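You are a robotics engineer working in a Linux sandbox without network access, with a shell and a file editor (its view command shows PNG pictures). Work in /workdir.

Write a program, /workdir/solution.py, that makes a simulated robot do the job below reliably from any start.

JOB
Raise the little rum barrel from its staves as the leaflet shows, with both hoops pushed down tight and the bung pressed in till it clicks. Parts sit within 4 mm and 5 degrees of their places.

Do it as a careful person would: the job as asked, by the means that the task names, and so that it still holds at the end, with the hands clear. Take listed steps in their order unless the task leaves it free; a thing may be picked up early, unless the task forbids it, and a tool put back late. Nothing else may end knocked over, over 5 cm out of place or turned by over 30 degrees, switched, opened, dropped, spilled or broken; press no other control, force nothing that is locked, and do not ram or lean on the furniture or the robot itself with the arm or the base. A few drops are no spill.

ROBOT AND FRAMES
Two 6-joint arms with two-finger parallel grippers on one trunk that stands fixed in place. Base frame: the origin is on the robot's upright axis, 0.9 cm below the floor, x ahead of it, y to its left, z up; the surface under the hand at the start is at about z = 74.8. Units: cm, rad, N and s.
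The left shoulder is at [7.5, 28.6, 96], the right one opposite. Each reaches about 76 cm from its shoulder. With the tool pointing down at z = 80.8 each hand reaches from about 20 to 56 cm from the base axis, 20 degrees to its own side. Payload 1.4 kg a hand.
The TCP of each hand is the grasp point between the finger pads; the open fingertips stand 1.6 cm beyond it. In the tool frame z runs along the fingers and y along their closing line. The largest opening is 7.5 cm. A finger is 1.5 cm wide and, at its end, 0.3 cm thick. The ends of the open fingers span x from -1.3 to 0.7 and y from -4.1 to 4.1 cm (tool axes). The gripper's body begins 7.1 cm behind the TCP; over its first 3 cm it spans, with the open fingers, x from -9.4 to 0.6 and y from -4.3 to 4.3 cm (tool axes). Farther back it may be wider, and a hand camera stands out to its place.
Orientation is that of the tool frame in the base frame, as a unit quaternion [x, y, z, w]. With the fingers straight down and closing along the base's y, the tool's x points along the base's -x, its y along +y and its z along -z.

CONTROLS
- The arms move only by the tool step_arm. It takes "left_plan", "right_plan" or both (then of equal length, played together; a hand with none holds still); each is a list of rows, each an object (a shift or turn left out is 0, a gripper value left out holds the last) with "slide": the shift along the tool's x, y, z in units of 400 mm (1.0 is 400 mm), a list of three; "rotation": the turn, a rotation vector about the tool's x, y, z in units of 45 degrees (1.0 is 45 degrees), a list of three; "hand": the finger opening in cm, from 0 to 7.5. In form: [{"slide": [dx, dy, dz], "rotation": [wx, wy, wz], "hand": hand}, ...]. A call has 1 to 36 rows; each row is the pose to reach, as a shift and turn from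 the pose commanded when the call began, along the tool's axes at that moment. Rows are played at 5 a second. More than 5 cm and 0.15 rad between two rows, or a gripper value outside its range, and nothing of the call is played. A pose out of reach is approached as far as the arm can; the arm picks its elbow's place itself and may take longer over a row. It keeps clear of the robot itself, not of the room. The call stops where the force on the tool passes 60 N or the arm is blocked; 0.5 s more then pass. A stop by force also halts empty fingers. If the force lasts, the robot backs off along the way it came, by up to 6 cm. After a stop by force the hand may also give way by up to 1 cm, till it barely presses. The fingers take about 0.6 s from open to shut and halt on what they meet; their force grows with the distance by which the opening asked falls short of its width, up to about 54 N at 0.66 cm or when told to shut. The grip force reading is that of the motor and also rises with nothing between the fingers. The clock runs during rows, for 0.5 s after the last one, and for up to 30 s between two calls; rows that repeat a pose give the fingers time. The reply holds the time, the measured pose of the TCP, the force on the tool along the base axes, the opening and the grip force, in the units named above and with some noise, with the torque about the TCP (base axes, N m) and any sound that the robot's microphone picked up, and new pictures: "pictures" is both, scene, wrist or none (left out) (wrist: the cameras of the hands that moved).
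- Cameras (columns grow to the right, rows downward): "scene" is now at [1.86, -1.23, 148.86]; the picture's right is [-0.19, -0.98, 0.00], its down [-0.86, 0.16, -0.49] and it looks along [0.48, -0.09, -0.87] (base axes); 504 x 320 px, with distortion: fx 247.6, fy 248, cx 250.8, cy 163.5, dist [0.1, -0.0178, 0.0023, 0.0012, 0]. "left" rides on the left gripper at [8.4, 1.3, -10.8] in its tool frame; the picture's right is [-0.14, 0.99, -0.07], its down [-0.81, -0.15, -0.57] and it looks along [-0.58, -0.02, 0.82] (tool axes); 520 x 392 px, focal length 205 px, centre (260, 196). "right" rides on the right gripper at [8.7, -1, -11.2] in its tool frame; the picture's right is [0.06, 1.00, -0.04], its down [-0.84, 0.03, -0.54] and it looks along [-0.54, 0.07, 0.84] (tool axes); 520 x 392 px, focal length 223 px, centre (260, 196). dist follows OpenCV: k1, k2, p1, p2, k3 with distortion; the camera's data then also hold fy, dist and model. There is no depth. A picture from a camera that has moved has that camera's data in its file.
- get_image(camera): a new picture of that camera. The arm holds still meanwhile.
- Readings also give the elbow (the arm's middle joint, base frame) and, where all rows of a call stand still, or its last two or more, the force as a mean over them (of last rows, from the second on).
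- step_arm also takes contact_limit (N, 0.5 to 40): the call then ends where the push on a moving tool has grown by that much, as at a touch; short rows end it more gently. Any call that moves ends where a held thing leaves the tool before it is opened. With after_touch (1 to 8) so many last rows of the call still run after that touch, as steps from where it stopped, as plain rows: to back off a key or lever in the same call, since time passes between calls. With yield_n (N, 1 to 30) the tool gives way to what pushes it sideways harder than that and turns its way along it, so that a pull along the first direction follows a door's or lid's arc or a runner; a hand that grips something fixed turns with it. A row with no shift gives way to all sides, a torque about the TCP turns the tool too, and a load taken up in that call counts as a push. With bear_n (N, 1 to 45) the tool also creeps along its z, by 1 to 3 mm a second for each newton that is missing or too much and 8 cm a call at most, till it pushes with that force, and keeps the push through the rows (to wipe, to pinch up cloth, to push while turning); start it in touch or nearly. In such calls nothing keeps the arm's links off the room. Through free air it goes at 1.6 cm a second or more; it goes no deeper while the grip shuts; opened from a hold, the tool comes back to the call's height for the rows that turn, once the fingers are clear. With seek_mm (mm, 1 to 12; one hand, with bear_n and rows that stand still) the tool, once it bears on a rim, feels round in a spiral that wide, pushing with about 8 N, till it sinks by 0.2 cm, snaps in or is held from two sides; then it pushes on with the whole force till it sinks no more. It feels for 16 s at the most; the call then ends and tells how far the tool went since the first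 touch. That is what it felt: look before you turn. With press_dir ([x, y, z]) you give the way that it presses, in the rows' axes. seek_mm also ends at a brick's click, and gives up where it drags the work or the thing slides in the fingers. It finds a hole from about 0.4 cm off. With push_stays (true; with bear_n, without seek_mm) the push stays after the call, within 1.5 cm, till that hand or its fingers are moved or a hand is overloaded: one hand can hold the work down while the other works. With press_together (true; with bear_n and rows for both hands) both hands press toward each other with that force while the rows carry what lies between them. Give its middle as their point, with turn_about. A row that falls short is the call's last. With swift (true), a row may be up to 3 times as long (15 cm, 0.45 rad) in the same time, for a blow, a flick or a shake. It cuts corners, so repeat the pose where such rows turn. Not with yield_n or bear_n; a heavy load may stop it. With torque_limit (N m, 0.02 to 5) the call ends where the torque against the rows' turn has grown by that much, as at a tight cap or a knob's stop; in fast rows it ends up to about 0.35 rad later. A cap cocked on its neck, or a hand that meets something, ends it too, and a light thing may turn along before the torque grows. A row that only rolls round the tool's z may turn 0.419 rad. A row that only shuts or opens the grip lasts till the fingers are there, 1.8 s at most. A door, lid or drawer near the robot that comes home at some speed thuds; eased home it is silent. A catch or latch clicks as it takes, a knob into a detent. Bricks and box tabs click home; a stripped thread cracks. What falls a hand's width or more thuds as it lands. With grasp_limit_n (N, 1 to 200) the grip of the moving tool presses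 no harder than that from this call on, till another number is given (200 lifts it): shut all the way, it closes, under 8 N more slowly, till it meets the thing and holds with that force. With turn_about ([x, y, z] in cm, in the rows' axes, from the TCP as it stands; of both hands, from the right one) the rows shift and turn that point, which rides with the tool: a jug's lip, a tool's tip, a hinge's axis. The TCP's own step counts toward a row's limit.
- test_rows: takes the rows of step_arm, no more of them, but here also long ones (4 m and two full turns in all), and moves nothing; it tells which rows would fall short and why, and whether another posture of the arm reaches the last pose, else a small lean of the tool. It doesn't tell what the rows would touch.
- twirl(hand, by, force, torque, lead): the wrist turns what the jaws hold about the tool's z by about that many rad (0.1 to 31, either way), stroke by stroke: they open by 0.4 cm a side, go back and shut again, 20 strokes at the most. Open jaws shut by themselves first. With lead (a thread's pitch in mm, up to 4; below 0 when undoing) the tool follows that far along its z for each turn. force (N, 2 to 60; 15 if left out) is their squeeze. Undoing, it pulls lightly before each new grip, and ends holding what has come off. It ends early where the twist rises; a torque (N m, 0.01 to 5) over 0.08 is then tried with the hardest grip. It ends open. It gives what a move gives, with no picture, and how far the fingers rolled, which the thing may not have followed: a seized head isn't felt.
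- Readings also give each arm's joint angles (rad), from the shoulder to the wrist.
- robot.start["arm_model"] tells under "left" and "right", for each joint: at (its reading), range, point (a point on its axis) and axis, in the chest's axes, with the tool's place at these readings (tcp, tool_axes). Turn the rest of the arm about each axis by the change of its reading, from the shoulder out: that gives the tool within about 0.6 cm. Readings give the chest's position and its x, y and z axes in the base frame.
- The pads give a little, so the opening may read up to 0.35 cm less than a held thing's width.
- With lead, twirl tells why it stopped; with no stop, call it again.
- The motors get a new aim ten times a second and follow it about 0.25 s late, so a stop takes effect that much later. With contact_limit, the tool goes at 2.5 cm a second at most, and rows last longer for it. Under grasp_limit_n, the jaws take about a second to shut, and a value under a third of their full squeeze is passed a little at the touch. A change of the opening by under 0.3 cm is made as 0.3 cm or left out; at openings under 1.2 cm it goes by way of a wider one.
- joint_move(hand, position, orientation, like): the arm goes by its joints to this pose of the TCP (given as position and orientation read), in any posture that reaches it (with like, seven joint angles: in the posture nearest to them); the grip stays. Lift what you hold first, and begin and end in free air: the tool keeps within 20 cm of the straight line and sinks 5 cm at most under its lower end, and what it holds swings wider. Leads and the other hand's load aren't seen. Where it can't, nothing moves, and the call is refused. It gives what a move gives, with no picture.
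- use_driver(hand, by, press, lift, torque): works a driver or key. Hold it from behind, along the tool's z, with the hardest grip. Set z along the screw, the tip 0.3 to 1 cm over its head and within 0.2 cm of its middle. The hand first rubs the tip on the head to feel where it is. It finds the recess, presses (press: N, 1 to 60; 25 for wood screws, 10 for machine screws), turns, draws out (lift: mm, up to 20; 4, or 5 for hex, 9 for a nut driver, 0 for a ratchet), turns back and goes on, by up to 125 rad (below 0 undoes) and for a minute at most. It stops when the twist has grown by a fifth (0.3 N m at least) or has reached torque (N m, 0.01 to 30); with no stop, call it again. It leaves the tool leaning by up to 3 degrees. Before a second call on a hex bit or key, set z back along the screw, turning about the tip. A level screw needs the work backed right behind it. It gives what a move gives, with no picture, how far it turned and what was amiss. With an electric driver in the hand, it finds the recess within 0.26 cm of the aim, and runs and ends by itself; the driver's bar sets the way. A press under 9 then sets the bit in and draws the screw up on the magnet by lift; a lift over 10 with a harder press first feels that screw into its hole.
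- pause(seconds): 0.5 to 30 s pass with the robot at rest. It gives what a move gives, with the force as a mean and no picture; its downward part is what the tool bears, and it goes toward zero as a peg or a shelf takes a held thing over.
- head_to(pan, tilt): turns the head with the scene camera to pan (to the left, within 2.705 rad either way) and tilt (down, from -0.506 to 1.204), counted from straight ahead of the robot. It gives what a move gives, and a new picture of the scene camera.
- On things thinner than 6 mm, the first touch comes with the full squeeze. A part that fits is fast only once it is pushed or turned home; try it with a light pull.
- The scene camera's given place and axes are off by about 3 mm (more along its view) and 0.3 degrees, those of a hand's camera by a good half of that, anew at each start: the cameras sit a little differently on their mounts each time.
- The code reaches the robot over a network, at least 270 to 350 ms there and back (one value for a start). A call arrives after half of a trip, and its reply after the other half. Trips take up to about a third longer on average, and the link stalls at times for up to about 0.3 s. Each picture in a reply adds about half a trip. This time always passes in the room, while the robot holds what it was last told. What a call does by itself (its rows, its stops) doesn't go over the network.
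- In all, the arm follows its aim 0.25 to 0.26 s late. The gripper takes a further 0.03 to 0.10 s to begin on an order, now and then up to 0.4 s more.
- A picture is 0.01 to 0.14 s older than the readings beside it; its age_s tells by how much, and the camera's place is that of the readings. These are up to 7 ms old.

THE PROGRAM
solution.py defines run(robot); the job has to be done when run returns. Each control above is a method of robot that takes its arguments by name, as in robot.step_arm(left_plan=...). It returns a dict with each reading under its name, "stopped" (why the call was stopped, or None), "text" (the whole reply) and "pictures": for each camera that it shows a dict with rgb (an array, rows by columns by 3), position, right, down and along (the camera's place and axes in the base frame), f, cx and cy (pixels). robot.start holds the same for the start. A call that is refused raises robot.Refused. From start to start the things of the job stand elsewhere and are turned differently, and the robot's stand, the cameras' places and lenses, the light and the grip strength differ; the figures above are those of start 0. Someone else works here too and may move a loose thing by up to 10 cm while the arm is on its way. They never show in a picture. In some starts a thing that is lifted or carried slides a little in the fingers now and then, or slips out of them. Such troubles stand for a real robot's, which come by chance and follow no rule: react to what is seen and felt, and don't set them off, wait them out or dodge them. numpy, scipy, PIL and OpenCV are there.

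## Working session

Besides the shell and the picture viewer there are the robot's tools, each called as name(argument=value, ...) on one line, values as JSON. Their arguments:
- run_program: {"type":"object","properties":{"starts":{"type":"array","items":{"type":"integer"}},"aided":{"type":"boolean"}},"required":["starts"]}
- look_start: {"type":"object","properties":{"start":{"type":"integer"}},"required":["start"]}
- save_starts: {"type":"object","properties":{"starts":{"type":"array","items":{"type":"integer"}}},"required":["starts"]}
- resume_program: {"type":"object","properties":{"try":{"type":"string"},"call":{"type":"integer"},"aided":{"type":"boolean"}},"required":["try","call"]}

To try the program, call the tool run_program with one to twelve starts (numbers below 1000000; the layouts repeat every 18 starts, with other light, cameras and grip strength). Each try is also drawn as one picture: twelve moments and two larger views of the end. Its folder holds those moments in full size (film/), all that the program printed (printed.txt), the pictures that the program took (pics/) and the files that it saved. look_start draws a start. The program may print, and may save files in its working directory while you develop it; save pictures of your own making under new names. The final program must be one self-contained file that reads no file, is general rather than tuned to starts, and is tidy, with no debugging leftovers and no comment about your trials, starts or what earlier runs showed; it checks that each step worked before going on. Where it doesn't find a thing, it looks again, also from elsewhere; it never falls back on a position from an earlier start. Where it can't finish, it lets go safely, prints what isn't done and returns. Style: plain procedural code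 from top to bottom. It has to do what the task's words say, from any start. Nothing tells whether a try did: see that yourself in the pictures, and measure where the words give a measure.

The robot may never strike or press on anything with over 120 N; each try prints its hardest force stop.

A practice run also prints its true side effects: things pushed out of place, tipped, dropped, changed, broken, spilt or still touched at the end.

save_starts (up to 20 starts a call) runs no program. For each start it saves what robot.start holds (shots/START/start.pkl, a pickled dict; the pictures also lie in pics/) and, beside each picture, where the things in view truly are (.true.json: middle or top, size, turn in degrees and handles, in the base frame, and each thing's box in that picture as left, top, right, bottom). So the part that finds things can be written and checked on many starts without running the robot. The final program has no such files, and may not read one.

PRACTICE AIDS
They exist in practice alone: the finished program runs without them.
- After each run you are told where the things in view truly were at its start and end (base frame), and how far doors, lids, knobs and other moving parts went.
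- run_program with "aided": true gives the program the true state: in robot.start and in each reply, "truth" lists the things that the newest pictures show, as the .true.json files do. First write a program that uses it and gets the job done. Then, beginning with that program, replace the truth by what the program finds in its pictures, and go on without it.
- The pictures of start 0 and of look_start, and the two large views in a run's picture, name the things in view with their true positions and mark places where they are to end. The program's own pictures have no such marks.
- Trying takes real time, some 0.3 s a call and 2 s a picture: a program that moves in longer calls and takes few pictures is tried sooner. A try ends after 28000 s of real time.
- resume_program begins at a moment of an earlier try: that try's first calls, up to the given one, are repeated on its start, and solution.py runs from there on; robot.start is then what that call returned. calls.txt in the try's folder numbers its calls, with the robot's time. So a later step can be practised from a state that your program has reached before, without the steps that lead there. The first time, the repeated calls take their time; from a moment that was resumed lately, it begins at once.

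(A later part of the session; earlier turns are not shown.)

View /workdir/pics/all0.png

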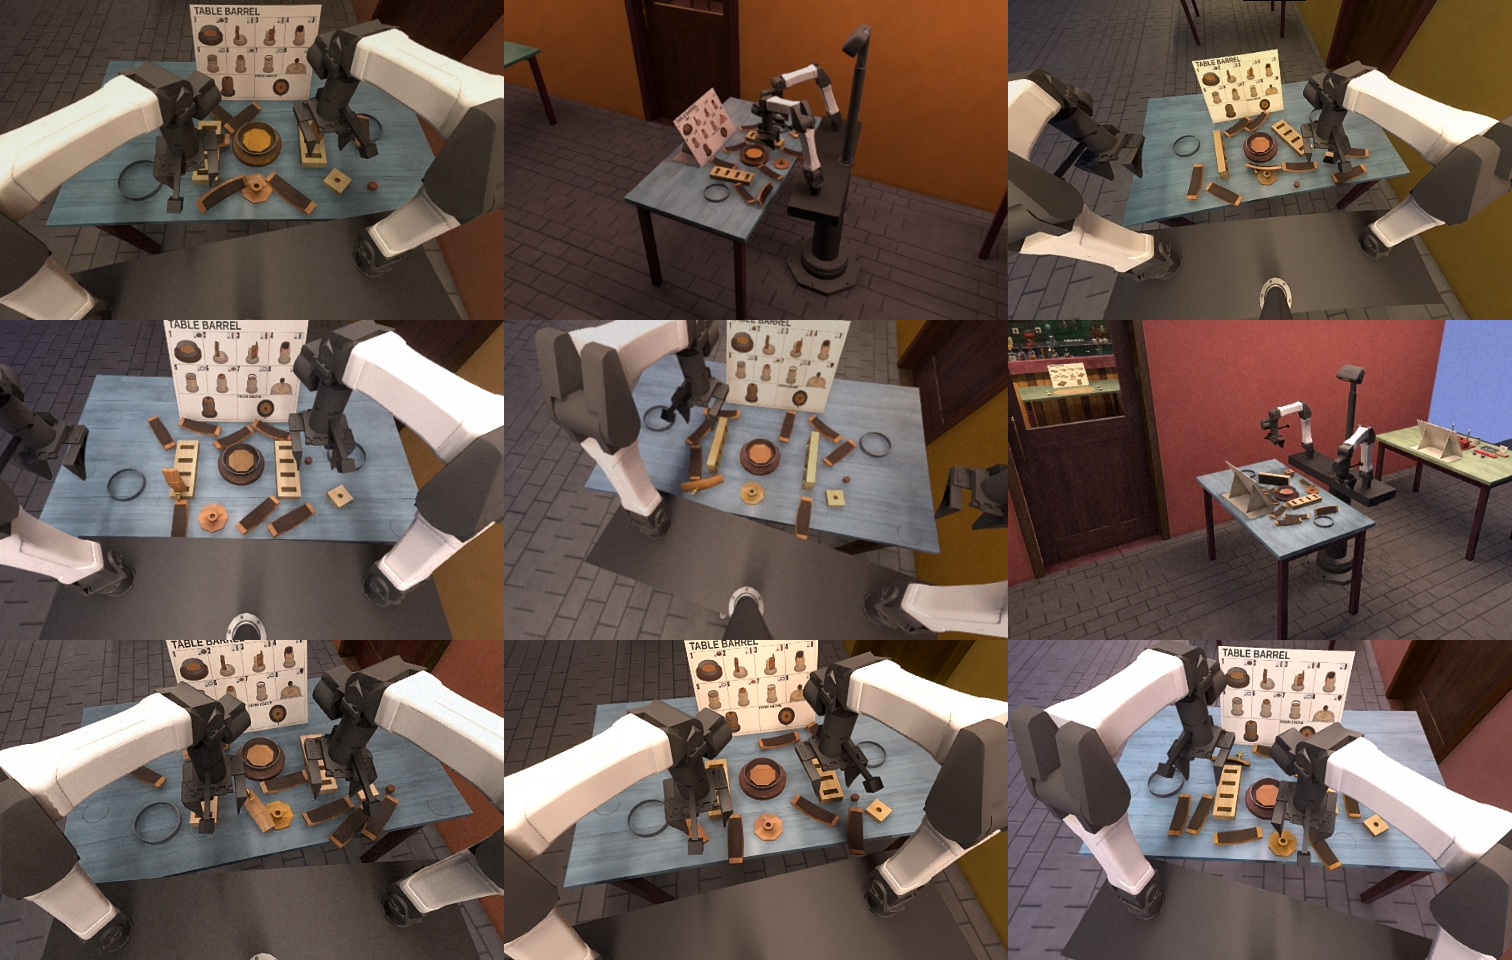

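View /workdir/pics/all1.png

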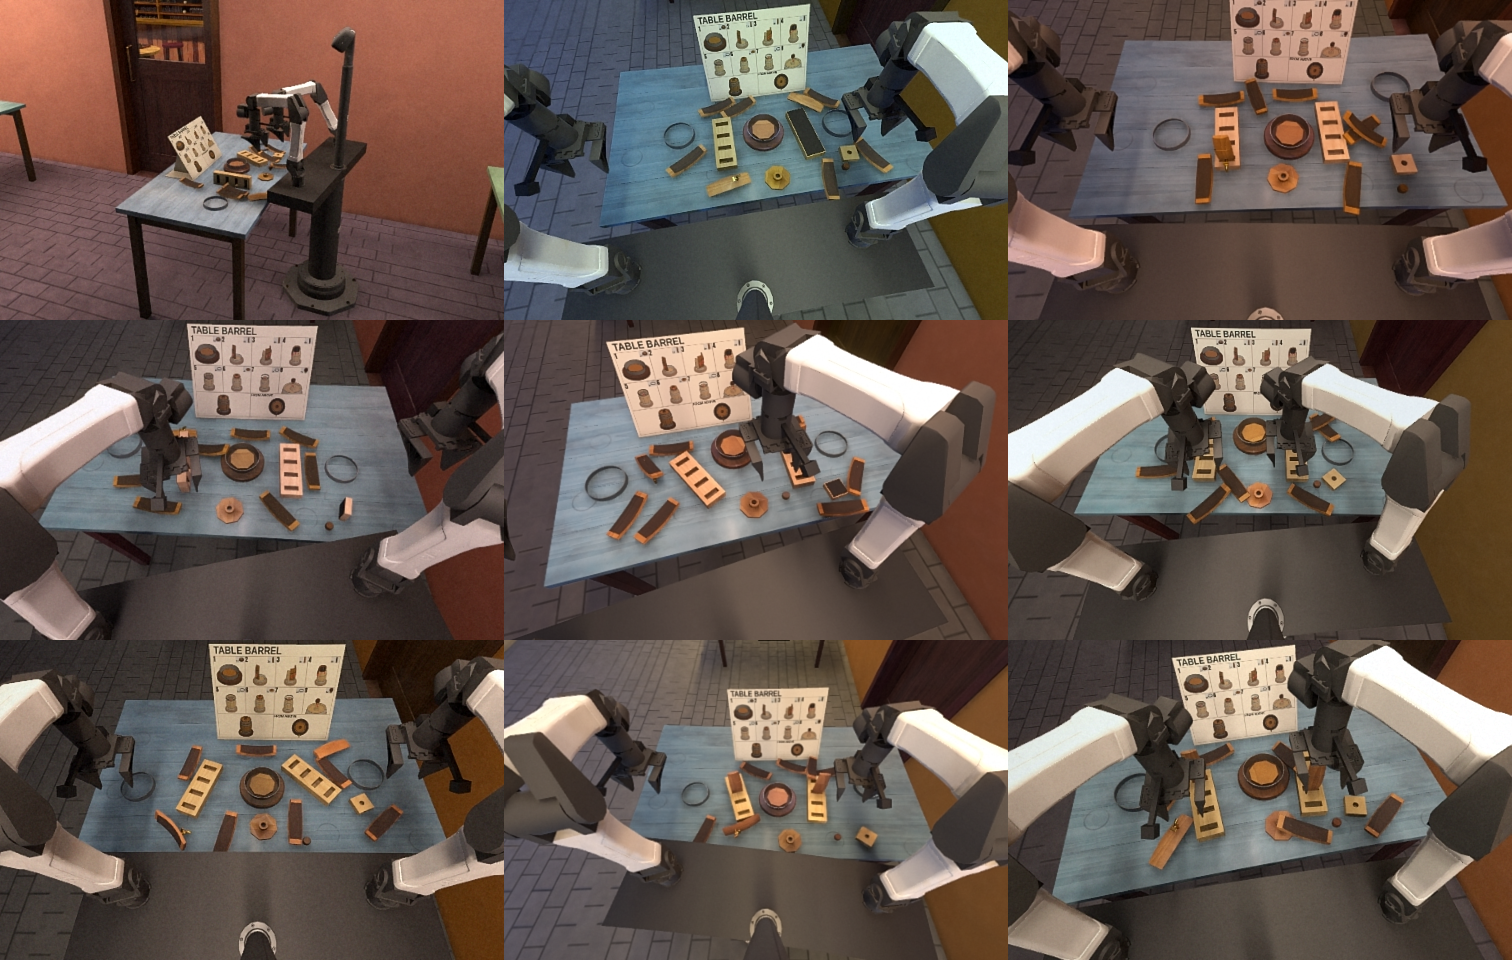

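```bash
cd /workdir; cat > tab.py <<'E'
import json,pickle,sys
for s in range(18):
    th={}
    for c in ['scene','left','right']:
        for t in json.load(open(f'shots/{s}/pics/000_{c}.true.json'))['things']:
            th[(t['name'],tuple(t['centre']))]=t
    d=pickle.load(open(f'shots/{s}/start.pkl','rb'))
    print('==',s,d['left_position'],d['right_position'],d.get('head pan, tilt'))
    for k,t in sorted(th.items()):
        print('  ',t['name'][:11],*t['centre'],'y',int(t['yaw']),'t',t['tilt'], t['size'] if t['name'] in('barrel foot',) else '', {a:b for a,b in t.items() if a not in ('name','centre','size','yaw','tilt','foot_top_z','box')} or '',end=';')
    print()
E
python3 tab.py
```

```text
== 0 [26.4, 6.87, 98.17] [30.3, -25.12, 98.05] [-0.188, 1.061]
   barrel bung 26.5 -44.4 76.3 y 42 t 0  ;   barrel foot 49.0 -12.4 77.5 y -20 t 0 [17.6, 17.6, 5.4] ;   barrel head 32.7 -9.1 76.0 y -89 t 0  ;   bung block 30.2 -34.6 75.9 y -143 t 0  ;   oak stave 29.1 -19.0 76.0 y -52 t 91  ;   oak stave 44.9 -30.8 84.0 y -103 t 2  ;   oak stave 46.4 -49.6 76.8 y 63 t 104  ;   oak stave 51.5 4.9 79.3 y -10 t 90  ;   oak stave 61.0 -9.5 76.3 y -142 t 85  ;   oak stave 66.1 -0.8 76.5 y -51 t 101  ;   oak stave 67.4 15.6 76.0 y -107 t 91  ;   small hoop 49.0 -51.5 75.6 y 148 t 0  ;   stave block 48.5 -31.5 76.5 y -102 t 0  ;   stave block 49.0 4.5 76.5 y -100 t 0  ;   tap stave 33.8 2.0 76.5 y -154 t 93  ;   wide hoop 42.7 26.5 75.7 y -96 t 0  ;
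== 1 [31.37, 10.95, 97.18] [31.85, -9.61, 97.13] None
   barrel bung 24.3 -25.1 75.8 y -61 t 0  ;   barrel foot 47.9 -2.4 77.0 y 85 t 0 [17.4, 17.4, 5.4] ;   barrel head 31.1 -1.5 75.5 y 84 t 0  ;   bung block 30.2 -32.8 75.4 y -125 t 0  ;   oak stave 26.3 -13.1 75.5 y -96 t 91  ;   oak stave 34.6 9.5 75.5 y 62 t 91  ;   oak stave 42.4 30.7 75.5 y -131 t 91  ;   oak stave 46.6 -19.8 78.8 y -138 t 91  ;   oak stave 59.5 -32.3 75.5 y 124 t 91  ;   oak stave 61.4 -7.6 75.5 y 135 t 91  ;   oak stave 62.3 9.9 75.5 y -101 t 91  ;   small hoop 42.8 -38.2 75.1 y -8 t 0  ;   stave block 47.0 -20.2 76.0 y -97 t 0  ;   stave block 53.8 19.3 76.0 y -89 t 0  ;   tap stave 33.4 28.7 76.0 y 175 t 91  ;   wide hoop 57.0 34.0 75.2 y 178 t 0  ;
== 2 [29.05, 41.67, 99.23] [28.78, -16.84, 99.8] [-0.08, 1.063]
   barrel bung 31.4 -12.3 75.0 y -174 t 0  ;   barrel foot 52.7 2.7 76.2 y -92 t 0 [16.8, 16.8, 5.2] ;   barrel head 37.5 0.4 74.8 y -55 t 0  ;   bung block 42.6 -29.4 76.6 y -110 t 90  ;   oak stave 30.0 18.9 74.8 y -31 t 91  ;   oak stave 35.0 -36.1 74.8 y 16 t 91  ;   oak stave 36.7 31.4 74.8 y -93 t 91  ;   oak stave 40.5 -14.7 74.8 y 179 t 87  ;   oak stave 46.7 -39.7 74.8 y 165 t 91  ;   oak stave 66.5 14.0 74.8 y 43 t 91  ;   oak stave 69.2 3.8 74.8 y 45 t 87  ;   small hoop 56.7 38.5 74.3 y 178 t 0  ;   stave block 48.5 20.8 77.4 y -80 t 90  ;   stave block 56.9 -13.0 75.2 y -55 t 0  ;   tap stave 39.2 1.9 75.9 y -8 t 91  ;   wide hoop 69.7 -31.4 74.5 y -42 t 0  ;
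== 3 [27.7, 44.0, 96.84] [30.26, -13.81, 100.39] [0.037, 1.115]
   barrel bung 46.7 -20.2 75.8 y -70 t 0  ;   barrel foot 45.2 3.3 76.9 y 6 t 0 [16.4, 16.4, 5.1] ;   barrel head 25.2 11.5 75.6 y -67 t 0  ;   bung block 33.5 -29.3 75.5 y -59 t 0  ;   oak stave 22.5 21.7 75.6 y 93 t 87  ;   oak stave 25.1 -13.2 75.6 y -149 t 91  ;   oak stave 26.4 -2.7 75.5 y -137 t 91  ;   oak stave 56.3 6.6 75.5 y -145 t 87  ;   oak stave 57.3 33.4 75.6 y -56 t 91  ;   oak stave 60.0 -7.8 75.5 y 155 t 89  ;   oak stave 60.8 19.5 75.5 y -14 t 91  ;   small hoop 36.1 41.3 75.1 y -139 t 0  ;   stave block 42.3 22.5 75.9 y -88 t 0  ;   stave block 43.2 -12.5 75.9 y -89 t 0  ;   tap stave 31.6 22.2 82.9 y -88 t 2  ;   wide hoop 50.0 -34.1 75.3 y 28 t 0  ;
== 4 [36.1, 28.47, 96.44] [30.01, -39.92, 96.2] [0.34, 1.175]
   barrel bung 44.5 -21.1 75.2 y -138 t 0  ;   barrel foot 43.8 11.3 76.3 y -67 t 0 [15.5, 15.5, 4.8] ;   barrel head 28.7 9.4 75.0 y 103 t 0  ;   bung block 36.3 -18.7 74.9 y -71 t 0  ;   oak stave 25.9 -10.1 75.0 y 95 t 91  ;   oak stave 33.2 33.3 75.0 y 113 t 91  ;   oak stave 47.2 37.2 75.0 y 71 t 87  ;   oak stave 55.1 -16.9 75.0 y 59 t 91  ;   oak stave 58.1 32.6 75.0 y -166 t 91  ;   oak stave 60.6 5.1 75.0 y -87 t 91  ;   oak stave 64.2 -9.4 75.0 y -28 t 91  ;   small hoop 63.7 -29.0 74.6 y -114 t 0  ;   stave block 41.8 27.4 77.4 y -82 t 90  ;   stave block 46.9 -7.1 77.4 y -81 t 90  ;   tap stave 24.6 26.3 76.4 y -145 t 90  ;   wide hoop 47.3 55.5 74.7 y 83 t 0  ;
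== 5 [30.47, 38.72, 97.04] [31.69, -33.9, 100.96] None
   barrel bung 22.8 -28.8 75.7 y -93 t 0  ;   barrel foot 44.3 -6.2 76.8 y -107 t 0 [17.3, 17.3, 5.3] ;   barrel head 24.6 -2.6 75.4 y -52 t 0  ;   bung block 20.6 -36.5 75.3 y -93 t 0  ;   oak stave 22.1 -12.5 75.5 y -5 t 93  ;   oak stave 53.9 -18.0 75.6 y -115 t 83  ;   oak stave 54.0 -28.3 75.4 y 18 t 91  ;   oak stave 56.8 21.7 75.4 y -122 t 91  ;   oak stave 57.1 -6.5 75.4 y 177 t 91  ;   oak stave 62.3 10.3 75.4 y 113 t 91  ;   oak stave 64.7 24.0 75.4 y 67 t 91  ;   small hoop 45.7 35.0 74.9 y 108 t 0  ;   stave block 40.4 9.0 75.8 y -93 t 0  ;   stave block 40.8 -26.9 78.1 y -142 t 90  ;   tap stave 37.2 26.1 75.9 y -106 t 91  ;   wide hoop 49.1 -52.0 75.1 y 34 t 0  ;
== 6 [26.48, 7.1, 97.54] [28.1, -17.91, 100.23] [-0.072, 1.065]
   barrel bung 40.8 -43.0 76.3 y -157 t 0  ;   barrel foot 55.9 -2.9 77.4 y -146 t 0 [16.8, 16.8, 5.2] ;   barrel head 34.8 -6.8 76.0 y -75 t 0  ;   bung block 41.4 -35.4 75.9 y -77 t 0  ;   oak stave 29.5 -28.1 76.0 y 41 t 91  ;   oak stave 31.6 -37.4 76.0 y -133 t 91  ;   oak stave 34.8 -22.4 76.0 y 19 t 91  ;   oak stave 46.2 -10.0 76.0 y -164 t 87  ;   oak stave 51.6 14.7 83.6 y -92 t 2  ;   oak stave 52.6 35.6 76.0 y -33 t 91  ;   oak stave 61.2 15.6 76.0 y -163 t 91  ;   small hoop 54.4 -35.5 75.6 y -32 t 0  ;   stave block 43.9 14.9 76.4 y -92 t 0  ;   stave block 52.6 -21.9 76.4 y -87 t 0  ;   tap stave 37.1 -0.3 78.2 y 117 t 86  ;   wide hoop 34.9 28.8 75.7 y 108 t 0  ;
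== 7 [27.03, 4.48, 97.2] [30.51, -25.03, 97.11] [-0.225, 1.072]
   barrel bung 36.8 -40.0 76.0 y 110 t 0  ;   barrel foot 50.9 -13.5 77.0 y -105 t 0 [15.7, 15.7, 4.9] ;   barrel head 33.6 -11.2 75.7 y 124 t 0  ;   bung block 31.0 -45.2 75.6 y -60 t 0  ;   oak stave 26.4 -36.2 75.7 y 68 t 91  ;   oak stave 31.8 -0.8 75.7 y -99 t 91  ;   oak stave 35.5 -26.4 75.7 y 133 t 91  ;   oak stave 61.6 14.3 75.7 y 112 t 91  ;   oak stave 63.3 -38.9 75.7 y 111 t 87  ;   oak stave 65.7 -23.1 75.7 y 3 t 91  ;   oak stave 67.5 6.7 75.7 y 35 t 91  ;   small hoop 52.8 -52.1 75.3 y 111 t 0  ;   stave block 48.1 -33.5 76.1 y -94 t 0  ;   stave block 50.3 1.4 76.1 y -94 t 0  ;   tap stave 39.3 11.9 77.3 y -63 t 90  ;   wide hoop 44.7 23.3 75.4 y -154 t 0  ;
== 8 [33.85, 25.13, 101.11] [27.33, -0.81, 97.12] [0.271, 1.038]
   barrel foot 48.6 11.8 77.1 y -74 t 0 [16.0, 16.0, 4.9] ;   barrel head 34.0 3.3 75.7 y 54 t 0  ;   bung block 47.6 -23.9 75.6 y -135 t 0  ;   oak stave 32.3 17.5 75.7 y 25 t 91  ;   oak stave 34.4 38.5 75.7 y -80 t 91  ;   oak stave 35.9 -8.5 75.7 y 130 t 91  ;   oak stave 36.5 32.2 75.7 y 90 t 91  ;   oak stave 56.0 -15.7 75.7 y 102 t 91  ;   oak stave 68.2 4.5 75.7 y 102 t 87  ;   oak stave 69.7 15.7 75.7 y -175 t 87  ;   small hoop 72.1 -25.3 75.3 y -133 t 0  ;   stave block 47.5 26.1 76.1 y -79 t 0  ;   stave block 55.2 -7.1 78.2 y -77 t 90  ;   tap stave 62.1 29.9 77.2 y 5 t 90  ;   wide hoop 45.8 49.3 75.5 y -147 t 0  ;
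== 9 [26.88, 28.58, 101.77] [27.37, 0.64, 97.47] None
   barrel bung 36.4 0.9 76.1 y 105 t 0  ;   barrel foot 54.7 9.7 77.2 y -175 t 0 [16.2, 16.2, 5.0] ;   barrel head 34.1 11.0 75.9 y -24 t 0  ;   bung block 40.9 -18.5 75.8 y -80 t 0  ;   oak stave 31.6 -6.9 75.9 y -56 t 91  ;   oak stave 39.4 35.7 75.8 y 88 t 87  ;   oak stave 39.9 40.5 75.8 y -94 t 87  ;   oak stave 44.9 -12.9 76.1 y 78 t 81  ;   oak stave 47.7 -26.5 76.1 y 81 t 81  ;   oak stave 55.4 -17.8 76.0 y 68 t 82  ;   oak stave 65.4 40.2 75.8 y 83 t 91  ;   small hoop 58.2 -27.3 75.4 y -77 t 0  ;   stave block 45.3 29.5 78.4 y -81 t 90  ;   stave block 53.1 -5.9 76.2 y -109 t 0  ;   tap stave 23.5 33.8 77.3 y -44 t 85  ;   wide hoop 41.6 51.5 75.6 y -130 t 0  ;
== 10 [31.14, 36.4, 96.76] [28.55, -36.13, 99.58] [-0.162, 1.108]
   barrel bung 29.8 -38.9 75.7 y 146 t 0  ;   barrel foot 49.9 -12.1 76.8 y -97 t 0 [16.4, 16.4, 5.1] ;   barrel head 30.1 -13.8 75.4 y -13 t 0  ;   bung block 35.2 -42.2 75.3 y -94 t 0  ;   oak stave 26.3 -32.2 75.4 y 80 t 91  ;   oak stave 33.2 -50.3 75.4 y -65 t 91  ;   oak stave 42.0 17.9 75.4 y -146 t 91  ;   oak stave 62.5 -32.8 75.4 y 140 t 90  ;   oak stave 63.0 -39.8 75.4 y 137 t 91  ;   oak stave 63.7 -3.9 75.4 y -154 t 91  ;   oak stave 65.4 4.9 75.4 y -162 t 91  ;   small hoop 54.2 20.8 75.0 y 177 t 0  ;   stave block 46.8 -28.1 75.8 y 98 t 180  ;   stave block 47.2 3.6 75.8 y -90 t 0  ;   tap stave 30.3 3.8 77.1 y 12 t 90  ;   wide hoop 49.6 -43.3 75.1 y 90 t 0  ;
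== 11 [30.67, 38.21, 96.78] [30.61, -32.26, 96.95] [0.009, 1.087]
   barrel bung 28.8 -38.7 75.7 y 152 t 0  ;   barrel foot 46.7 -7.2 76.8 y -100 t 0 [16.4, 16.4, 5.1] ;   barrel head 32.4 -5.0 75.5 y 74 t 0  ;   bung block 36.9 -41.0 75.4 y -86 t 0  ;   oak stave 29.3 -25.2 75.5 y -102 t 91  ;   oak stave 31.8 18.7 75.5 y 95 t 91  ;   oak stave 48.2 -30.9 77.3 y 150 t 73  ;   oak stave 48.9 -30.5 76.0 y -142 t 79  ;   oak stave 61.9 15.9 75.5 y -173 t 91  ;   oak stave 63.0 3.9 75.5 y 108 t 91  ;   oak stave 64.1 -9.8 75.5 y 2 t 91  ;   small hoop 47.6 31.1 75.0 y -108 t 0  ;   stave block 45.8 12.7 75.8 y -85 t 0  ;   stave block 48.4 -20.7 75.8 y -87 t 0  ;   tap stave 35.2 11.8 82.8 y -85 t 2  ;   wide hoop 67.7 -43.7 75.2 y -174 t 0  ;
== 12 [31.76, 9.89, 97.48] [24.66, -47.78, 101.25] [-0.18, 1.044]
   barrel bung 22.8 -30.4 76.2 y -156 t 0  ;   barrel foot 51.2 -8.7 77.3 y -99 t 0 [15.5, 15.5, 4.8] ;   barrel head 34.0 -1.5 76.0 y 0 t 0  ;   bung block 26.8 -36.7 77.7 y -116 t 90  ;   oak stave 30.8 -16.8 76.0 y -61 t 91  ;   oak stave 39.5 20.7 76.0 y 160 t 91  ;   oak stave 43.0 -31.8 76.0 y 78 t 91  ;   oak stave 50.5 27.2 76.0 y -2 t 91  ;   oak stave 57.6 1.7 77.6 y -28 t 69  ;   oak stave 58.2 -31.4 76.0 y 139 t 91  ;   oak stave 63.3 -13.9 76.0 y 164 t 91  ;   small hoop 42.4 -42.4 75.6 y 82 t 0  ;   stave block 44.7 -24.4 76.4 y -104 t 0  ;   stave block 53.6 11.0 78.4 y -96 t 90  ;   tap stave 67.7 13.7 77.6 y -1 t 90  ;   wide hoop 67.3 32.7 75.7 y -108 t 0  ;
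== 13 [29.27, 41.47, 95.51] [28.03, -17.95, 101.92] [-0.312, 1.019]
   barrel bung 33.6 -26.3 74.4 y 6 t 0  ;   barrel foot 57.2 -15.6 75.5 y -168 t 0 [16.1, 16.1, 5.0] ;   barrel head 34.4 -15.8 74.1 y 25 t 0  ;   bung block 31.3 -43.0 74.0 y 94 t 180  ;   oak stave 24.8 -41.6 74.1 y -11 t 91  ;   oak stave 33.5 -51.5 74.3 y 51 t 95  ;   oak stave 38.2 13.9 74.1 y -140 t 87  ;   oak stave 42.7 22.0 74.1 y 52 t 91  ;   oak stave 48.3 -34.9 81.4 y -96 t 2  ;   oak stave 62.7 -37.5 74.1 y 178 t 91  ;   oak stave 64.1 5.5 74.1 y 170 t 91  ;   small hoop 49.0 -50.7 73.7 y -10 t 0  ;   stave block 46.3 -34.7 74.5 y -95 t 0  ;   stave block 48.7 -0.4 74.5 y -66 t 0  ;   tap stave 56.9 14.1 74.2 y 106 t 109  ;   wide hoop 56.6 28.0 73.8 y 105 t 0  ;
== 14 [30.06, 14.19, 100.91] [31.88, -9.96, 97.18] [-0.087, 1.08]
   barrel bung 33.7 -22.5 75.9 y -120 t 0  ;   barrel foot 58.7 -0.7 77.1 y 107 t 0 [17.7, 17.7, 5.5] ;   barrel head 32.0 -0.7 75.6 y -20 t 0  ;   bung block 35.4 -29.3 75.5 y -58 t 0  ;   oak stave 28.3 -19.0 75.6 y -36 t 91  ;   oak stave 30.2 16.9 75.6 y 40 t 87  ;   oak stave 37.4 8.5 75.6 y -57 t 90  ;   oak stave 45.2 35.6 75.6 y 2 t 91  ;   oak stave 60.2 -31.1 75.8 y -67 t 83  ;   oak stave 63.0 -29.5 76.9 y 22 t 81  ;   oak stave 66.2 23.7 75.6 y -164 t 87  ;   small hoop 48.3 -34.3 75.1 y -101 t 0  ;   stave block 47.8 -16.7 76.0 y -96 t 0  ;   stave block 51.2 18.2 76.0 y -96 t 0  ;   tap stave 51.5 21.2 82.8 y -1 t 1  ;   wide hoop 55.8 32.7 75.3 y -93 t 0  ;
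== 15 [31.04, 36.78, 96.99] [32.64, -36.74, 99.52] [0.002, 1.107]
   barrel bung 21.9 -15.8 75.9 y -93 t 0  ;   barrel foot 41.9 -1.6 77.1 y -103 t 0 [16.4, 16.4, 5.1] ;   barrel head 27.3 -2.0 75.7 y -84 t 0  ;   bung block 35.4 -35.9 75.6 y -67 t 0  ;   oak stave 24.4 10.5 75.7 y 77 t 91  ;   oak stave 28.5 -41.9 75.7 y 41 t 91  ;   oak stave 28.8 -12.8 75.7 y -95 t 91  ;   oak stave 48.6 -28.1 75.7 y -57 t 87  ;   oak stave 52.4 25.6 75.7 y 76 t 91  ;   oak stave 58.6 0.5 75.7 y 178 t 91  ;   oak stave 59.1 -29.3 76.5 y -152 t 98  ;   small hoop 42.5 43.4 75.3 y 172 t 0  ;   stave block 41.5 20.3 76.1 y -111 t 0  ;   stave block 45.1 -19.2 76.1 y -45 t 0  ;   tap stave 26.6 26.9 76.1 y 136 t 91  ;   wide hoop 47.8 -40.3 75.4 y -76 t 0  ;
== 16 [29.04, 42.0, 96.06] [32.71, -22.06, 96.43] [0.113, 1.11]
   barrel bung 26.8 -24.7 75.2 y 11 t 0  ;   barrel foot 41.5 0.1 76.3 y -100 t 0 [16.4, 16.4, 5.1] ;   barrel head 23.8 -6.4 75.0 y -33 t 0  ;   bung block 28.5 -35.8 74.9 y -121 t 0  ;   oak stave 22.3 28.3 74.9 y -104 t 91  ;   oak stave 42.3 17.7 82.4 y -66 t 2  ;   oak stave 45.5 -16.4 82.4 y -89 t 2  ;   oak stave 55.3 11.5 74.9 y 159 t 91  ;   oak stave 58.7 -22.8 74.9 y 17 t 87  ;   oak stave 58.7 -14.5 76.6 y -98 t 75  ;   oak stave 59.9 -5.5 74.9 y -15 t 91  ;   small hoop 40.3 36.4 74.5 y 64 t 0  ;   stave block 40.4 16.9 75.3 y -66 t 0  ;   stave block 43.5 -16.5 75.3 y -88 t 0  ;   tap stave 26.1 12.4 76.5 y -148 t 90  ;   wide hoop 53.1 -40.0 74.7 y -55 t 0  ;
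== 17 [30.08, 14.02, 97.16] [29.01, -16.51, 103.11] [-0.147, 1.047]
   barrel bung 31.5 -26.8 75.2 y -40 t 0  ;   barrel foot 52.3 -7.1 76.5 y 5 t 0 [17.9, 17.9, 5.5] ;   barrel head 33.8 -10.0 75.0 y 171 t 0  ;   bung block 36.6 -34.4 74.9 y -102 t 0  ;   oak stave 30.7 -16.4 75.7 y 157 t 77  ;   oak stave 32.2 -42.4 75.0 y 40 t 91  ;   oak stave 43.7 -21.4 83.1 y -94 t 2  ;   oak stave 50.8 24.0 75.0 y 66 t 91  ;   oak stave 52.4 14.2 83.1 y -82 t 2  ;   oak stave 57.8 -16.7 77.3 y -58 t 71  ;   oak stave 63.5 10.7 75.0 y -159 t 91  ;   small hoop 57.7 -35.9 74.5 y 15 t 0  ;   stave block 44.3 13.1 75.4 y -82 t 0  ;   stave block 47.4 -21.7 75.4 y -94 t 0  ;   tap stave 33.7 23.1 76.8 y 58 t 90  ;   wide hoop 52.6 35.1 74.6 y -71 t 0  ;
```

View /workdir/runs/002_start1/pics/000_right.png

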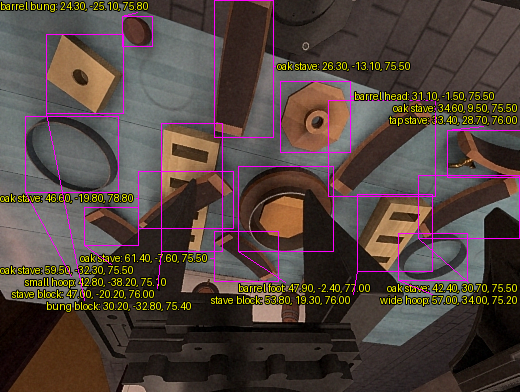

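```bash
cd /workdir; cat > solution.py <<'E'
import numpy as np, time, os, sys, pickle
from scipy.spatial.transform import Rotation as Ro
def look_pose(cam, target, ct, roll=0):
    a=np.array(target,float)-cam; a/=np.linalg.norm(a)
    yaw=np.arctan2(a[1],a[0]); el=np.arcsin(-a[2])
    pitch=np.radians(56)-el
    R=Ro.from_euler('z',yaw)*Ro.from_euler('y',-pitch)*Ro.from_quat([0,1,0,0])
    return np.array(cam)-R.apply(ct), R
def run(robot):
    print(os.getcwd(), os.listdir('.'), sys.version, os.cpu_count(), dir(robot))
    import cv2, scipy
    print(cv2.__version__, scipy.__version__, np.__version__)
    print(robot.start['truth'])
    ct=[8.7,-1,-11.2]
    for cam,tg in [([55,-14,103],[82,-16.5,87]),([62,-5,104],[84,-6,92]),([60,-25,104],[82,-28,92]),([60,-5,98],[80,-6,84]),([58,-25,98],[78,-28,84]),([55,-15,95],[74,-16,78])]:
        p,R=look_pose(np.array(cam,float),tg,ct)
        t=time.time()
        try:
            r=robot.joint_move(hand='right',position=p.tolist(),orientation=R.as_quat().tolist())
            print(p,R.as_quat(),r['text'],time.time()-t)
        except robot.Refused as e:
            print('ref',e); continue
        t=time.time()
        r=robot.get_image(camera='right')
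        print(r.keys(),time.time()-t)
    print(r['truth'], r['text'])
E
```

```text
(no output)
```

run_program(starts=[0], aided=true)

```text
start 0: the program crashed; ended at 2 s after 6 calls; force stops 0; side effects: none; picture: runs/003_start0/film.png
truly, at the start (base frame, cm): barrel foot middle [49.0, -12.4, 77.5], turned -20.0 degrees; tap stave middle [33.8, 2.0, 76.5], turned -154.0 degrees; oak stave middle [66.1, -0.8, 76.5], turned -51.0 degrees; oak stave middle [51.5, 4.9, 79.3], turned -10.0 degrees; oak stave middle [67.4, 15.6, 76.0], turned -107.0 degrees; oak stave middle [29.1, -19.0, 76.0], turned -52.0 degrees; oak stave middle [44.9, -30.8, 84.0], turned -103.0 degrees; oak stave middle [46.4, -49.6, 76.8], turned 63.0 degrees; oak stave middle [61.0, -9.5, 76.3], turned -142.0 degrees; wide hoop middle [42.7, 26.5, 75.7], turned -96.0 degrees; small hoop middle [49.0, -51.5, 75.6], turned 148.0 degrees; barrel head middle [32.7, -9.1, 76.0], turned -89.0 degrees; barrel bung middle [26.5, -44.4, 76.3], turned 42.0 degrees; bung block middle [30.2, -34.6, 75.9], turned -143.0 degrees; stave block middle [48.5, -31.5, 76.5], turned -102.0 degrees; stave block middle [49.0, 4.5, 76.5], turned -100.0 degrees
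truly, at the end (base frame, cm): barrel foot middle [49.0, -12.4, 77.5], turned -20.0 degrees; tap stave middle [33.8, 2.0, 76.5], turned -154.0 degrees; oak stave middle [66.1, -0.8, 76.5], turned -51.0 degrees; oak stave middle [51.5, 4.9, 79.3], turned -10.0 degrees; oak stave middle [67.4, 15.6, 76.0], turned -107.0 degrees; oak stave middle [29.1, -19.0, 76.0], turned -52.0 degrees; oak stave middle [44.9, -30.8, 84.0], turned -103.0 degrees; oak stave middle [46.4, -49.6, 76.8], turned 63.0 degrees; oak stave middle [61.0, -9.5, 76.3], turned -142.0 degrees; wide hoop middle [42.7, 26.5, 75.7], turned -96.0 degrees; small hoop middle [49.0, -51.5, 75.6], turned 148.0 degrees; barrel head middle [32.7, -9.1, 76.0], turned -89.0 degrees; barrel bung middle [26.5, -44.4, 76.3], turned 42.0 degrees; bung block middle [30.2, -34.6, 75.9], turned -143.0 degrees; stave block middle [48.5, -31.5, 76.5], turned -102.0 degrees; stave block middle [49.0, 4.5, 76.5], turned -100.0 degrees
.5], 'size': [5.3, 2.5, 16.8], 'yaw': -51.0, 'tilt': 101, 'foot_top_z': [73.4, 79.6]}, {'name': 'oak stave', 'centre': [51.5, 4.9, 79.3], 'size': [5.3, 2.5, 16.8], 'yaw': -10.0, 'tilt': 90, 'foot_top_z': [78.0, 80.7]}, {'name': 'oak stave', 'centre': [67.4, 15.6, 76.0], 'size': [5.3, 2.5, 16.8], 'yaw': -107.0, 'tilt': 91, 'foot_top_z': [74.7, 77.4]}, {'name': 'oak stave', 'centre': [29.1, -19.0, 76.0], 'size': [5.3, 2.5, 16.8], 'yaw': -52.0, 'tilt': 91, 'foot_top_z': [74.7, 77.4]}, {'name': 'oak stave', 'centre': [44.9, -30.8, 84.0], 'size': [5.3, 2.5, 16.8], 'yaw': -103.0, 'tilt': 2, 'foot_top_z': [75.6, 92.4]}, {'name': 'oak stave', 'centre': [46.4, -49.6, 76.8], 'size': [5.3, 2.5, 16.8], 'yaw': 63.0, 'tilt': 104, 'foot_top_z': [73.4, 80.3]}, {'name': 'oak stave', 'centre': [61.0, -9.5,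 76.3], 'size': [5.3, 2.5, 16.8], 'yaw': -142.0, 'tilt': 85, 'foot_top_z': [73.6, 79.1]}, {'name': 'wide hoop', 'centre': [42.7, 26.5, 75.7], 'size': [14.1, 14.1, 1.9], 'yaw': -96.0, 'tilt': 0, 'foot_top_z': [74.8, 76.7]}, {'name': 'small hoop', 'centre': [49.0, -51.5, 75.6], 'size': [13.0, 13.0, 1.6], 'yaw': 148.0, 'tilt': 0, 'foot_top_z': [74.8, 76.4]}, {'name': 'barrel head', 'centre': [32.7, -9.1, 76.0], 'size': [9.6, 9.6, 2.5], 'yaw': -89.0, 'tilt': 0, 'foot_top_z': [74.8, 77.3]}, {'name': 'barrel bung', 'centre': [26.5, -44.4, 76.3], 'size': [2.7, 2.7, 3.0], 'yaw': 42.0, 'tilt': 0, 'foot_top_z': [74.8, 77.8]}, {'name': 'bung block', 'centre': [30.2, -34.6, 75.9], 'size': [6.3, 6.3, 2.3], 'yaw': -143.0, 'tilt': 0, 'foot_top_z': [74.8, 77.1]}, {'name': 'stave block', 'centre': [48.5, -31.5, 76.5], 'size': [8.0, 23.5, 3.4], 'yaw': -102.0, 'tilt': 0, 'foot_top_z': [74.8, 78.1]}, {'name': 'stave block', 'centre': [49.0, 4.5, 76.5], 'size': [8.0, 23.5, 3.4], 'yaw': -100.0, 'tilt': 0, 'foot_top_z': [74.8, 78.1]}]
ref it found no way there; nothing moved
ref it found no way there; nothing moved
ref it found no way there; nothing moved
ref it found no way there; nothing moved
ref it found no way there; nothing moved
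ref it found no way there; nothing moved
Traceback (most recent call last):
  File "solution.py", line 26, in run
    print(r['truth'], r['text'])
          ^
UnboundLocalError: cannot access local variable 'r' where it is not associated with a value
```

```bash
cd /workdir; ls -R runs/003_start0 | head -30; head -c 1200 runs/003_start0/printed.txt; cat runs/003_start0/calls.txt; pip list 2>/dev/null; which gcc g++ cc; free -g; lscpu | head -20
```

```text
runs/003_start0:
film
film.png
pics
printed.txt
solution.py

runs/003_start0/film:
00_0s.png
01_0s.png
02_0s.png
03_0s.png
04_0s.png
05_0s.png
06_2s.png
07_2s.png
08_2s.png
09_2s.png
10_2s.png
11_2s.png

runs/003_start0/pics:
000_left.json
000_left.png
000_right.json
000_right.png
000_scene.json
000_scene.png
/workdir/runs/003_start0 ['.link', 'solution.py', 'printed.txt', 'pics'] 3.13.15 (main, Aug  5 2026, 12:25:43) [GCC 15.3.0] 2 ['Refused', '__class__', '__copy__', '__deepcopy__', '__delattr__', '__dict__', '__dir__', '__doc__', '__eq__', '__firstlineno__', '__format__', '__ge__', '__getattr__', '__getattribute__', '__getstate__', '__gt__', '__hash__', '__init__', '__init_subclass__', '__le__', '__lt__', '__module__', '__ne__', '__new__', '__reduce__', '__reduce_ex__', '__repr__', '__setattr__', '__sizeof__', '__static_attributes__', '__str__', '__subclasshook__', '__weakref__', '_answer', '_n', 'start']
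4.12.0 1.16.1 2.3.5
[{'name': 'barrel foot', 'centre': [49.0, -12.4, 77.5], 'size': [17.6, 17.6, 5.4], 'yaw': -20.0, 'tilt': 0, 'foot_top_z': [74.8, 80.2]}, {'name': 'tap stave', 'centre': [33.8, 2.0, 76.5], 'size': [5.3, 6.2, 16.8], 'yaw': -154.0, 'tilt': 93, 'foot_top_z': [72.1, 80.9]}, {'name': 'oak stave', 'centre': [66.1, -0.8, 76.5], 'size': [5.3, 2.5, 16.8], 'yaw': -51.0, 'tilt': 101, 'foot_top_z': [73.4, 79.6]}, {'name': 'oak stave', 'centre': [51.5, 4.9, 79.3], 'size': [5.3, 2.5, 16.8], 'yaw': -10.0, 'tilt': 90, 'foot_top_z': [78.0, 80.7]}, {'name': 'oak stave', 'centre': [               total        used        free      shared  buff/cache   available
Mem:               3           0           3           0           0           3
Swap:              0           0           0cat: runs/003_start0/calls.txt: No such file or directory
which: no gcc in (/usr/local/sbin:/usr/local/bin:/usr/sbin:/usr/bin:/sbin:/bin)
which: no g++ in (/usr/local/sbin:/usr/local/bin:/usr/sbin:/usr/bin:/sbin:/bin)
which: no cc in (/usr/local/sbin:/usr/local/bin:/usr/sbin:/usr/bin:/sbin:/bin)
bash: lscpu: command not found
```

```bash
mkdir -p /workdir/dev; cd /workdir; cat > dev/kin.py <<'E'
import numpy as np
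from scipy.spatial.transform import Rotation as Ro
def fk_model(m,q):
    R=np.eye(3);t=np.zeros(3)
    for a,p,qi,q0 in zip(m['axis'],m['point'],q,m['at']):
        a=np.array(a,float)
        if not a.any(): continue
        Ri=Ro.from_rotvec(a/np.linalg.norm(a)*(qi-q0)).as_matrix(); ti=np.array(p)-Ri@p
        t=t+R@ti; R=R@Ri
    return R@np.array(m['tcp'])+t+[0,0,96], R@np.array(m['tool_axes']).T
LO=np.array([-2.583,-1.536,0.035,-1.536,0.035,-2.059]);HI=np.array([3.019,2.059,3.054,1.536,3.107,2.059])
def ik(hand,p,R):
    s=1 if hand=='right' else -1
    W=p-4.4*R[:,0]-16.63*R[:,2]-np.array([6,-30*s,96])
    a=np.arctan2(W[1],W[0]); er=np.array([np.cos(a),np.sin(a),0]); et=np.array([-er[1],er[0],0])
    z=R[:,2]
    phi=np.arctan2(z@er,z[2])%(2*np.pi); lat=np.arcsin(np.clip(z@et,-1,1))
    r=W@er-2-7.4*np.sin(phi); h=W[2]-7.4*np.cos(phi)
    c=(r*r+h*h-26.4**2-25.224**2)/(2*26.4*25.224)
    if abs(c)>1: return None
    e=np.arccos(c); q2=np.arctan2(r,h)-np.arctan2(25.224*np.sin(e),26.4+25.224*c)
    q4=e+0.2402
    x0=np.cos(phi)*er-np.sin(phi)*np.array([0,0,1.]); y0=np.cross(z,x0)
    roll=np.arctan2(R[:,0]@y0,R[:,0]@x0)
    return np.array([s*a,q2,q4,phi-q2-q4,np.pi/2-s*lat,s*roll])
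def ok(hand,p,R,m=0.03):
    q=ik(hand,p,R)
    return q is not None and (q>LO+m).all() and (q<HI-m).all()
if __name__=='__main__':
    import pickle
    for s in [0,1,5]:
        d=pickle.load(open(f'/workdir/shots/{s}/start.pkl','rb'))
        for h in ['left','right']:
            print(np.round(ik(h,np.array(d[h+'_position']),Ro.from_quat(d[h+'_orientation']).as_matrix()),3),d[h+'_joint angles'])
            q=[0.3,0.8,0,1.0,0.5,1.0,1.2]
            print(np.round(ik(h,*fk_model(d['arm_model'][h],q)),3))
E
python3 dev/kin.py
cat > solution.py <<'E'
import numpy as np, time, os, sys, pickle
sys.path.insert(0,'/workdir/dev')
from kin import *
def look_pose(cam, target, ct):
    a=np.array(target,float)-cam; a/=np.linalg.norm(a)
    yaw=np.arctan2(a[1],a[0]); el=np.arcsin(-a[2])
    pitch=np.radians(56)-el
    R=Ro.from_euler('z',yaw)*Ro.from_euler('y',-pitch)*Ro.from_quat([0,1,0,0])
    return np.array(cam)-R.apply(ct), R
def run(robot):
    ct=[8.7,-1,-11.2]
    for cam,tg in [([55,-16,103],[76,-16.5,78]),([62,-10,106],[80,-6,86]),([60,-25,106],[80,-28,86]),([60,-10,98],[72,-6,74]),([58,-25,98],[72,-28,74])]:
        cam=np.array(cam,float)
        while True:
            p,R=look_pose(cam,tg,ct)
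            if ok('right',p,R.as_matrix()) and ik('right',p,R.as_matrix())[2]>0.6: break
            cam[0]-=1
        t=time.time()
        try:
            r=robot.joint_move(hand='right',position=p.tolist(),orientation=R.as_quat().tolist())
            print(cam,p,R.as_quat(),r['text'],time.time()-t)
        except robot.Refused as e:
            print('ref',e); continue
        t=time.time()
        r=robot.get_image(camera='right')
        print(r.keys(),time.time()-t)
    print(r['text'])
E
```

```text
[0.747 0.248 1.539 1.345 1.563 0.743] [0.747, 0.248, 0.0, 1.538, 1.346, 1.562, 0.744]
[0.3   0.801 0.999 0.501 1.    1.2  ]
[0.165 0.069 1.752 1.317 1.563 0.161] [0.164, 0.068, 0.0, 1.752, 1.318, 1.564, 0.162]
[0.3 0.8 1.  0.5 1.  1.2]
[0.566 0.308 1.501 1.327 1.562 0.56 ] [0.565, 0.309, 0.0, 1.501, 1.328, 1.562, 0.56]
[0.3 0.8 1.  0.5 1.  1.2]
[0.59  0.353 1.442 1.341 1.562 0.586] [0.59, 0.353, 0.0, 1.443, 1.339, 1.562, 0.585]
[0.3 0.8 1.  0.5 1.  1.2]
[-0.286  0.118  1.74   1.29   1.585 -0.282] [-0.284, 0.119, 0.0, 1.738, 1.292, 1.585, -0.281]
[0.3 0.8 1.  0.5 1.  1.2]
[-0.127  0.12   1.58   1.438  1.572 -0.137] [-0.126, 0.12, 0.0, 1.58, 1.438, 1.571, -0.138]
[0.3   0.8   1.001 0.499 1.    1.2  ]
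```

run_program(starts=[0])

```text
start 0: the program ran to its end; ended at 9 s after 10 calls; force stops 0; side effects: none; picture: runs/004_start0/film.png
truly, at the start (base frame, cm): barrel foot middle [49.0, -12.4, 77.5], turned -20.0 degrees; tap stave middle [33.8, 2.0, 76.5], turned -154.0 degrees; oak stave middle [66.1, -0.8, 76.5], turned -51.0 degrees; oak stave middle [51.5, 4.9, 79.3], turned -10.0 degrees; oak stave middle [67.4, 15.6, 76.0], turned -107.0 degrees; oak stave middle [29.1, -19.0, 76.0], turned -52.0 degrees; oak stave middle [44.9, -30.8, 84.0], turned -103.0 degrees; oak stave middle [46.4, -49.6, 76.8], turned 63.0 degrees; oak stave middle [61.0, -9.5, 76.3], turned -142.0 degrees; wide hoop middle [42.7, 26.5, 75.7], turned -96.0 degrees; small hoop middle [49.0, -51.5, 75.6], turned 148.0 degrees; barrel head middle [32.7, -9.1, 76.0], turned -89.0 degrees; barrel bung middle [26.5, -44.4, 76.3], turned 42.0 degrees; bung block middle [30.2, -34.6, 75.9], turned -143.0 degrees; stave block middle [48.5, -31.5, 76.5], turned -102.0 degrees; stave block middle [49.0, 4.5, 76.5], turned -100.0 degrees
truly, at the end (base frame, cm): barrel foot middle [49.0, -12.4, 77.5], turned -20.0 degrees; tap stave middle [33.8, 2.0, 76.5], turned -154.0 degrees; oak stave middle [66.1, -0.8, 76.5], turned -51.0 degrees; oak stave middle [51.5, 4.9, 79.3], turned -10.0 degrees; oak stave middle [67.4, 15.6, 76.0], turned -107.0 degrees; oak stave middle [29.1, -19.0, 76.0], turned -52.0 degrees; oak stave middle [44.9, -30.8, 84.0], turned -103.0 degrees; oak stave middle [46.4, -49.6, 76.8], turned 63.0 degrees; oak stave middle [61.0, -9.5, 76.3], turned -142.0 degrees; wide hoop middle [42.7, 26.5, 75.7], turned -96.0 degrees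; small hoop middle [49.0, -51.5, 75.6], turned 148.0 degrees; barrel head middle [32.7, -9.1, 76.0], turned -89.0 degrees; stave block middle [48.5, -31.5, 76.5], turned -102.0 degrees; leaflet middle [79.5, -17.5, 88.1], turned -101.0 degrees; bung block middle [30.2, -34.6, 75.9], turned -143.0 degrees; stave block middle [49.0, 4.5, 76.5], turned -100.0 degrees
8, 0.0, 1.538, 1.346, 1.562, 0.744]
left_elbow: [12.2, 24.21, 121.59]
right_position: [57.17, -25.56, 99.16]
right_orientation: [0.047, 0.972, -0.014, 0.228]
right_wrist_force: [7.7, -0.5, 2.7]
right_ft_torque: [0.0, 0.0, -0.07]
right_opening: 7.51
right_grasp_force: 0.1
right_joint angles: [0.101, 0.801, 0.0, 0.675, 1.215, 1.663, 0.176]
right_elbow: [26.8, -27.9, 114.39]
chest position: [0.02, -0.01, 96.01]
chest axes: [[1.0, -0.0001, 0.0], [0.0001, 1.0, 0.0], [0.0, 0.0, 1.0]]
head pan, tilt: [-0.188, 1.061] 0.757396936416626
dict_keys(['stopped', 'text', 'taken', 'pictures']) 0.4880564212799072
[ 41. -10.  98.] [52.57674215 -7.49793652 90.13560431] [-0.06328546  0.98499075  0.01029645  0.16025654] clock: 6.5
left_position: [26.45, 6.9, 98.18]
left_orientation: [0.001, 1.0, -0.006, 0.001]
left_wrist_force: [1.5, -2.0, 0.9]
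left_ft_torque: [0.01, 0.02, 0.02]
left_opening: 7.51
left_grasp_force: 0.0
left_joint angles: [0.745, 0.248, 0.0, 1.538, 1.346, 1.562, 0.744]
left_elbow: [12.2, 24.21, 121.59]
right_position: [52.37, -6.84, 90.72]
right_orientation: [-0.071, 0.984, 0.016, 0.165]
right_wrist_force: [-0.3, 0.9, 1.0]
right_ft_torque: [0.0, 0.01, 0.08]
right_opening: 7.51
right_grasp_force: 0.0
right_joint angles: [0.468, 0.934, 0.0, 0.749, 1.14, 1.667, 0.309]
right_elbow: [26.7, -19.5, 111.7]
chest position: [0.02, -0.01, 96.01]
chest axes: [[1.0, 0.0001, 0.0], [-0.0001, 1.0, 0.0], [0.0, 0.0, 1.0]]
head pan, tilt: [-0.188, 1.061] 0.7813260555267334
dict_keys(['stopped', 'text', 'taken', 'pictures']) 0.4222145080566406
[ 45. -25.  98.] [ 56.27505471 -25.24662995  89.34307706] [ 0.05485576  0.99044186 -0.00699845  0.12635972] clock: 8.3
left_position: [26.39, 6.85, 98.17]
left_orientation: [0.002, 1.0, -0.006, 0.0]
left_wrist_force: [-1.6, 1.4, -1.4]
left_ft_torque: [-0.02, -0.01, 0.0]
left_opening: 7.51
left_grasp_force: 0.1
left_joint angles: [0.747, 0.25, 0.0, 1.538, 1.346, 1.562, 0.744]
left_elbow: [12.2, 24.21, 121.59]
right_position: [56.63, -25.97, 89.95]
right_orientation: [0.068, 0.988, -0.01, 0.137]
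right_wrist_force: [0.1, -1.9, -0.2]
right_ft_torque: [0.05, -0.04, -0.11]
right_opening: 7.51
right_grasp_force: 0.0
right_joint angles: [0.082, 0.951, 0.0, 0.742, 1.178, 1.63, 0.209]
right_elbow: [29.39, -28.1, 111.3]
chest position: [0.02, -0.01, 96.01]
chest axes: [[1.0, -0.0001, 0.0], [0.0001, 1.0, 0.0], [0.0, 0.0, 1.0]]
head pan, tilt: [-0.188, 1.061] 0.7158205509185791
dict_keys(['stopped', 'text', 'taken', 'pictures']) 0.4562418460845947
taken
```

```bash
cd /workdir; ls runs/004_start0/ runs/004_start0/pics; cat runs/004_start0/calls.txt; cat > dev/mont.py <<'E'
import sys,cv2,numpy as np
out,cols,sc=sys.argv[1],int(sys.argv[2]),float(sys.argv[3])
ims=[]
for f in sys.argv[4:]:
    rot=f.endswith('@'); f=f.rstrip('@'); crop=None
    if ':' in f: f,crop=f.split(':'); crop=list(map(int,crop.split(',')))
    im=cv2.imread(f)
    if crop: im=im[crop[1]:crop[3],crop[0]:crop[2]]
    if rot: im=im[::-1,::-1]
    ims.append(cv2.resize(im,None,fx=sc,fy=sc,interpolation=cv2.INTER_CUBIC if sc>1 else cv2.INTER_AREA))
h=max(i.shape[0] for i in ims);w=max(i.shape[1] for i in ims)
M=np.zeros((h*((len(ims)+cols-1)//cols),w*cols,3),np.uint8)
for k,i in enumerate(ims): M[h*(k//cols):h*(k//cols)+i.shape[0],w*(k%cols):w*(k%cols)+i.shape[1]]=i
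cv2.imwrite(out,M)
E
python3 dev/mont.py pics/m.png 2 1.3 $(ls runs/004_start0/pics/*_right.png | tail -n 5 | head -4 | sed 's/$/@/')
```

```text
runs/004_start0/:
calls.txt
film
film.png
pics
printed.txt
solution.py

runs/004_start0/pics:
000_left.json
000_left.png
000_right.json
000_right.png
000_scene.json
000_scene.png
002_right.json
002_right.png
004_right.json
004_right.png
006_right.json
006_right.png
009_right.json
009_right.png
011_right.json
011_right.png
1 1.6 s joint_move
2 1.9 s get_image
3 3.2 s joint_move
4 3.5 s get_image
5 4.9 s joint_move
6 5.2 s get_image
7 6.5 s joint_move
8 6.8 s get_image
9 8.3 s joint_move
10 8.6 s get_image
```

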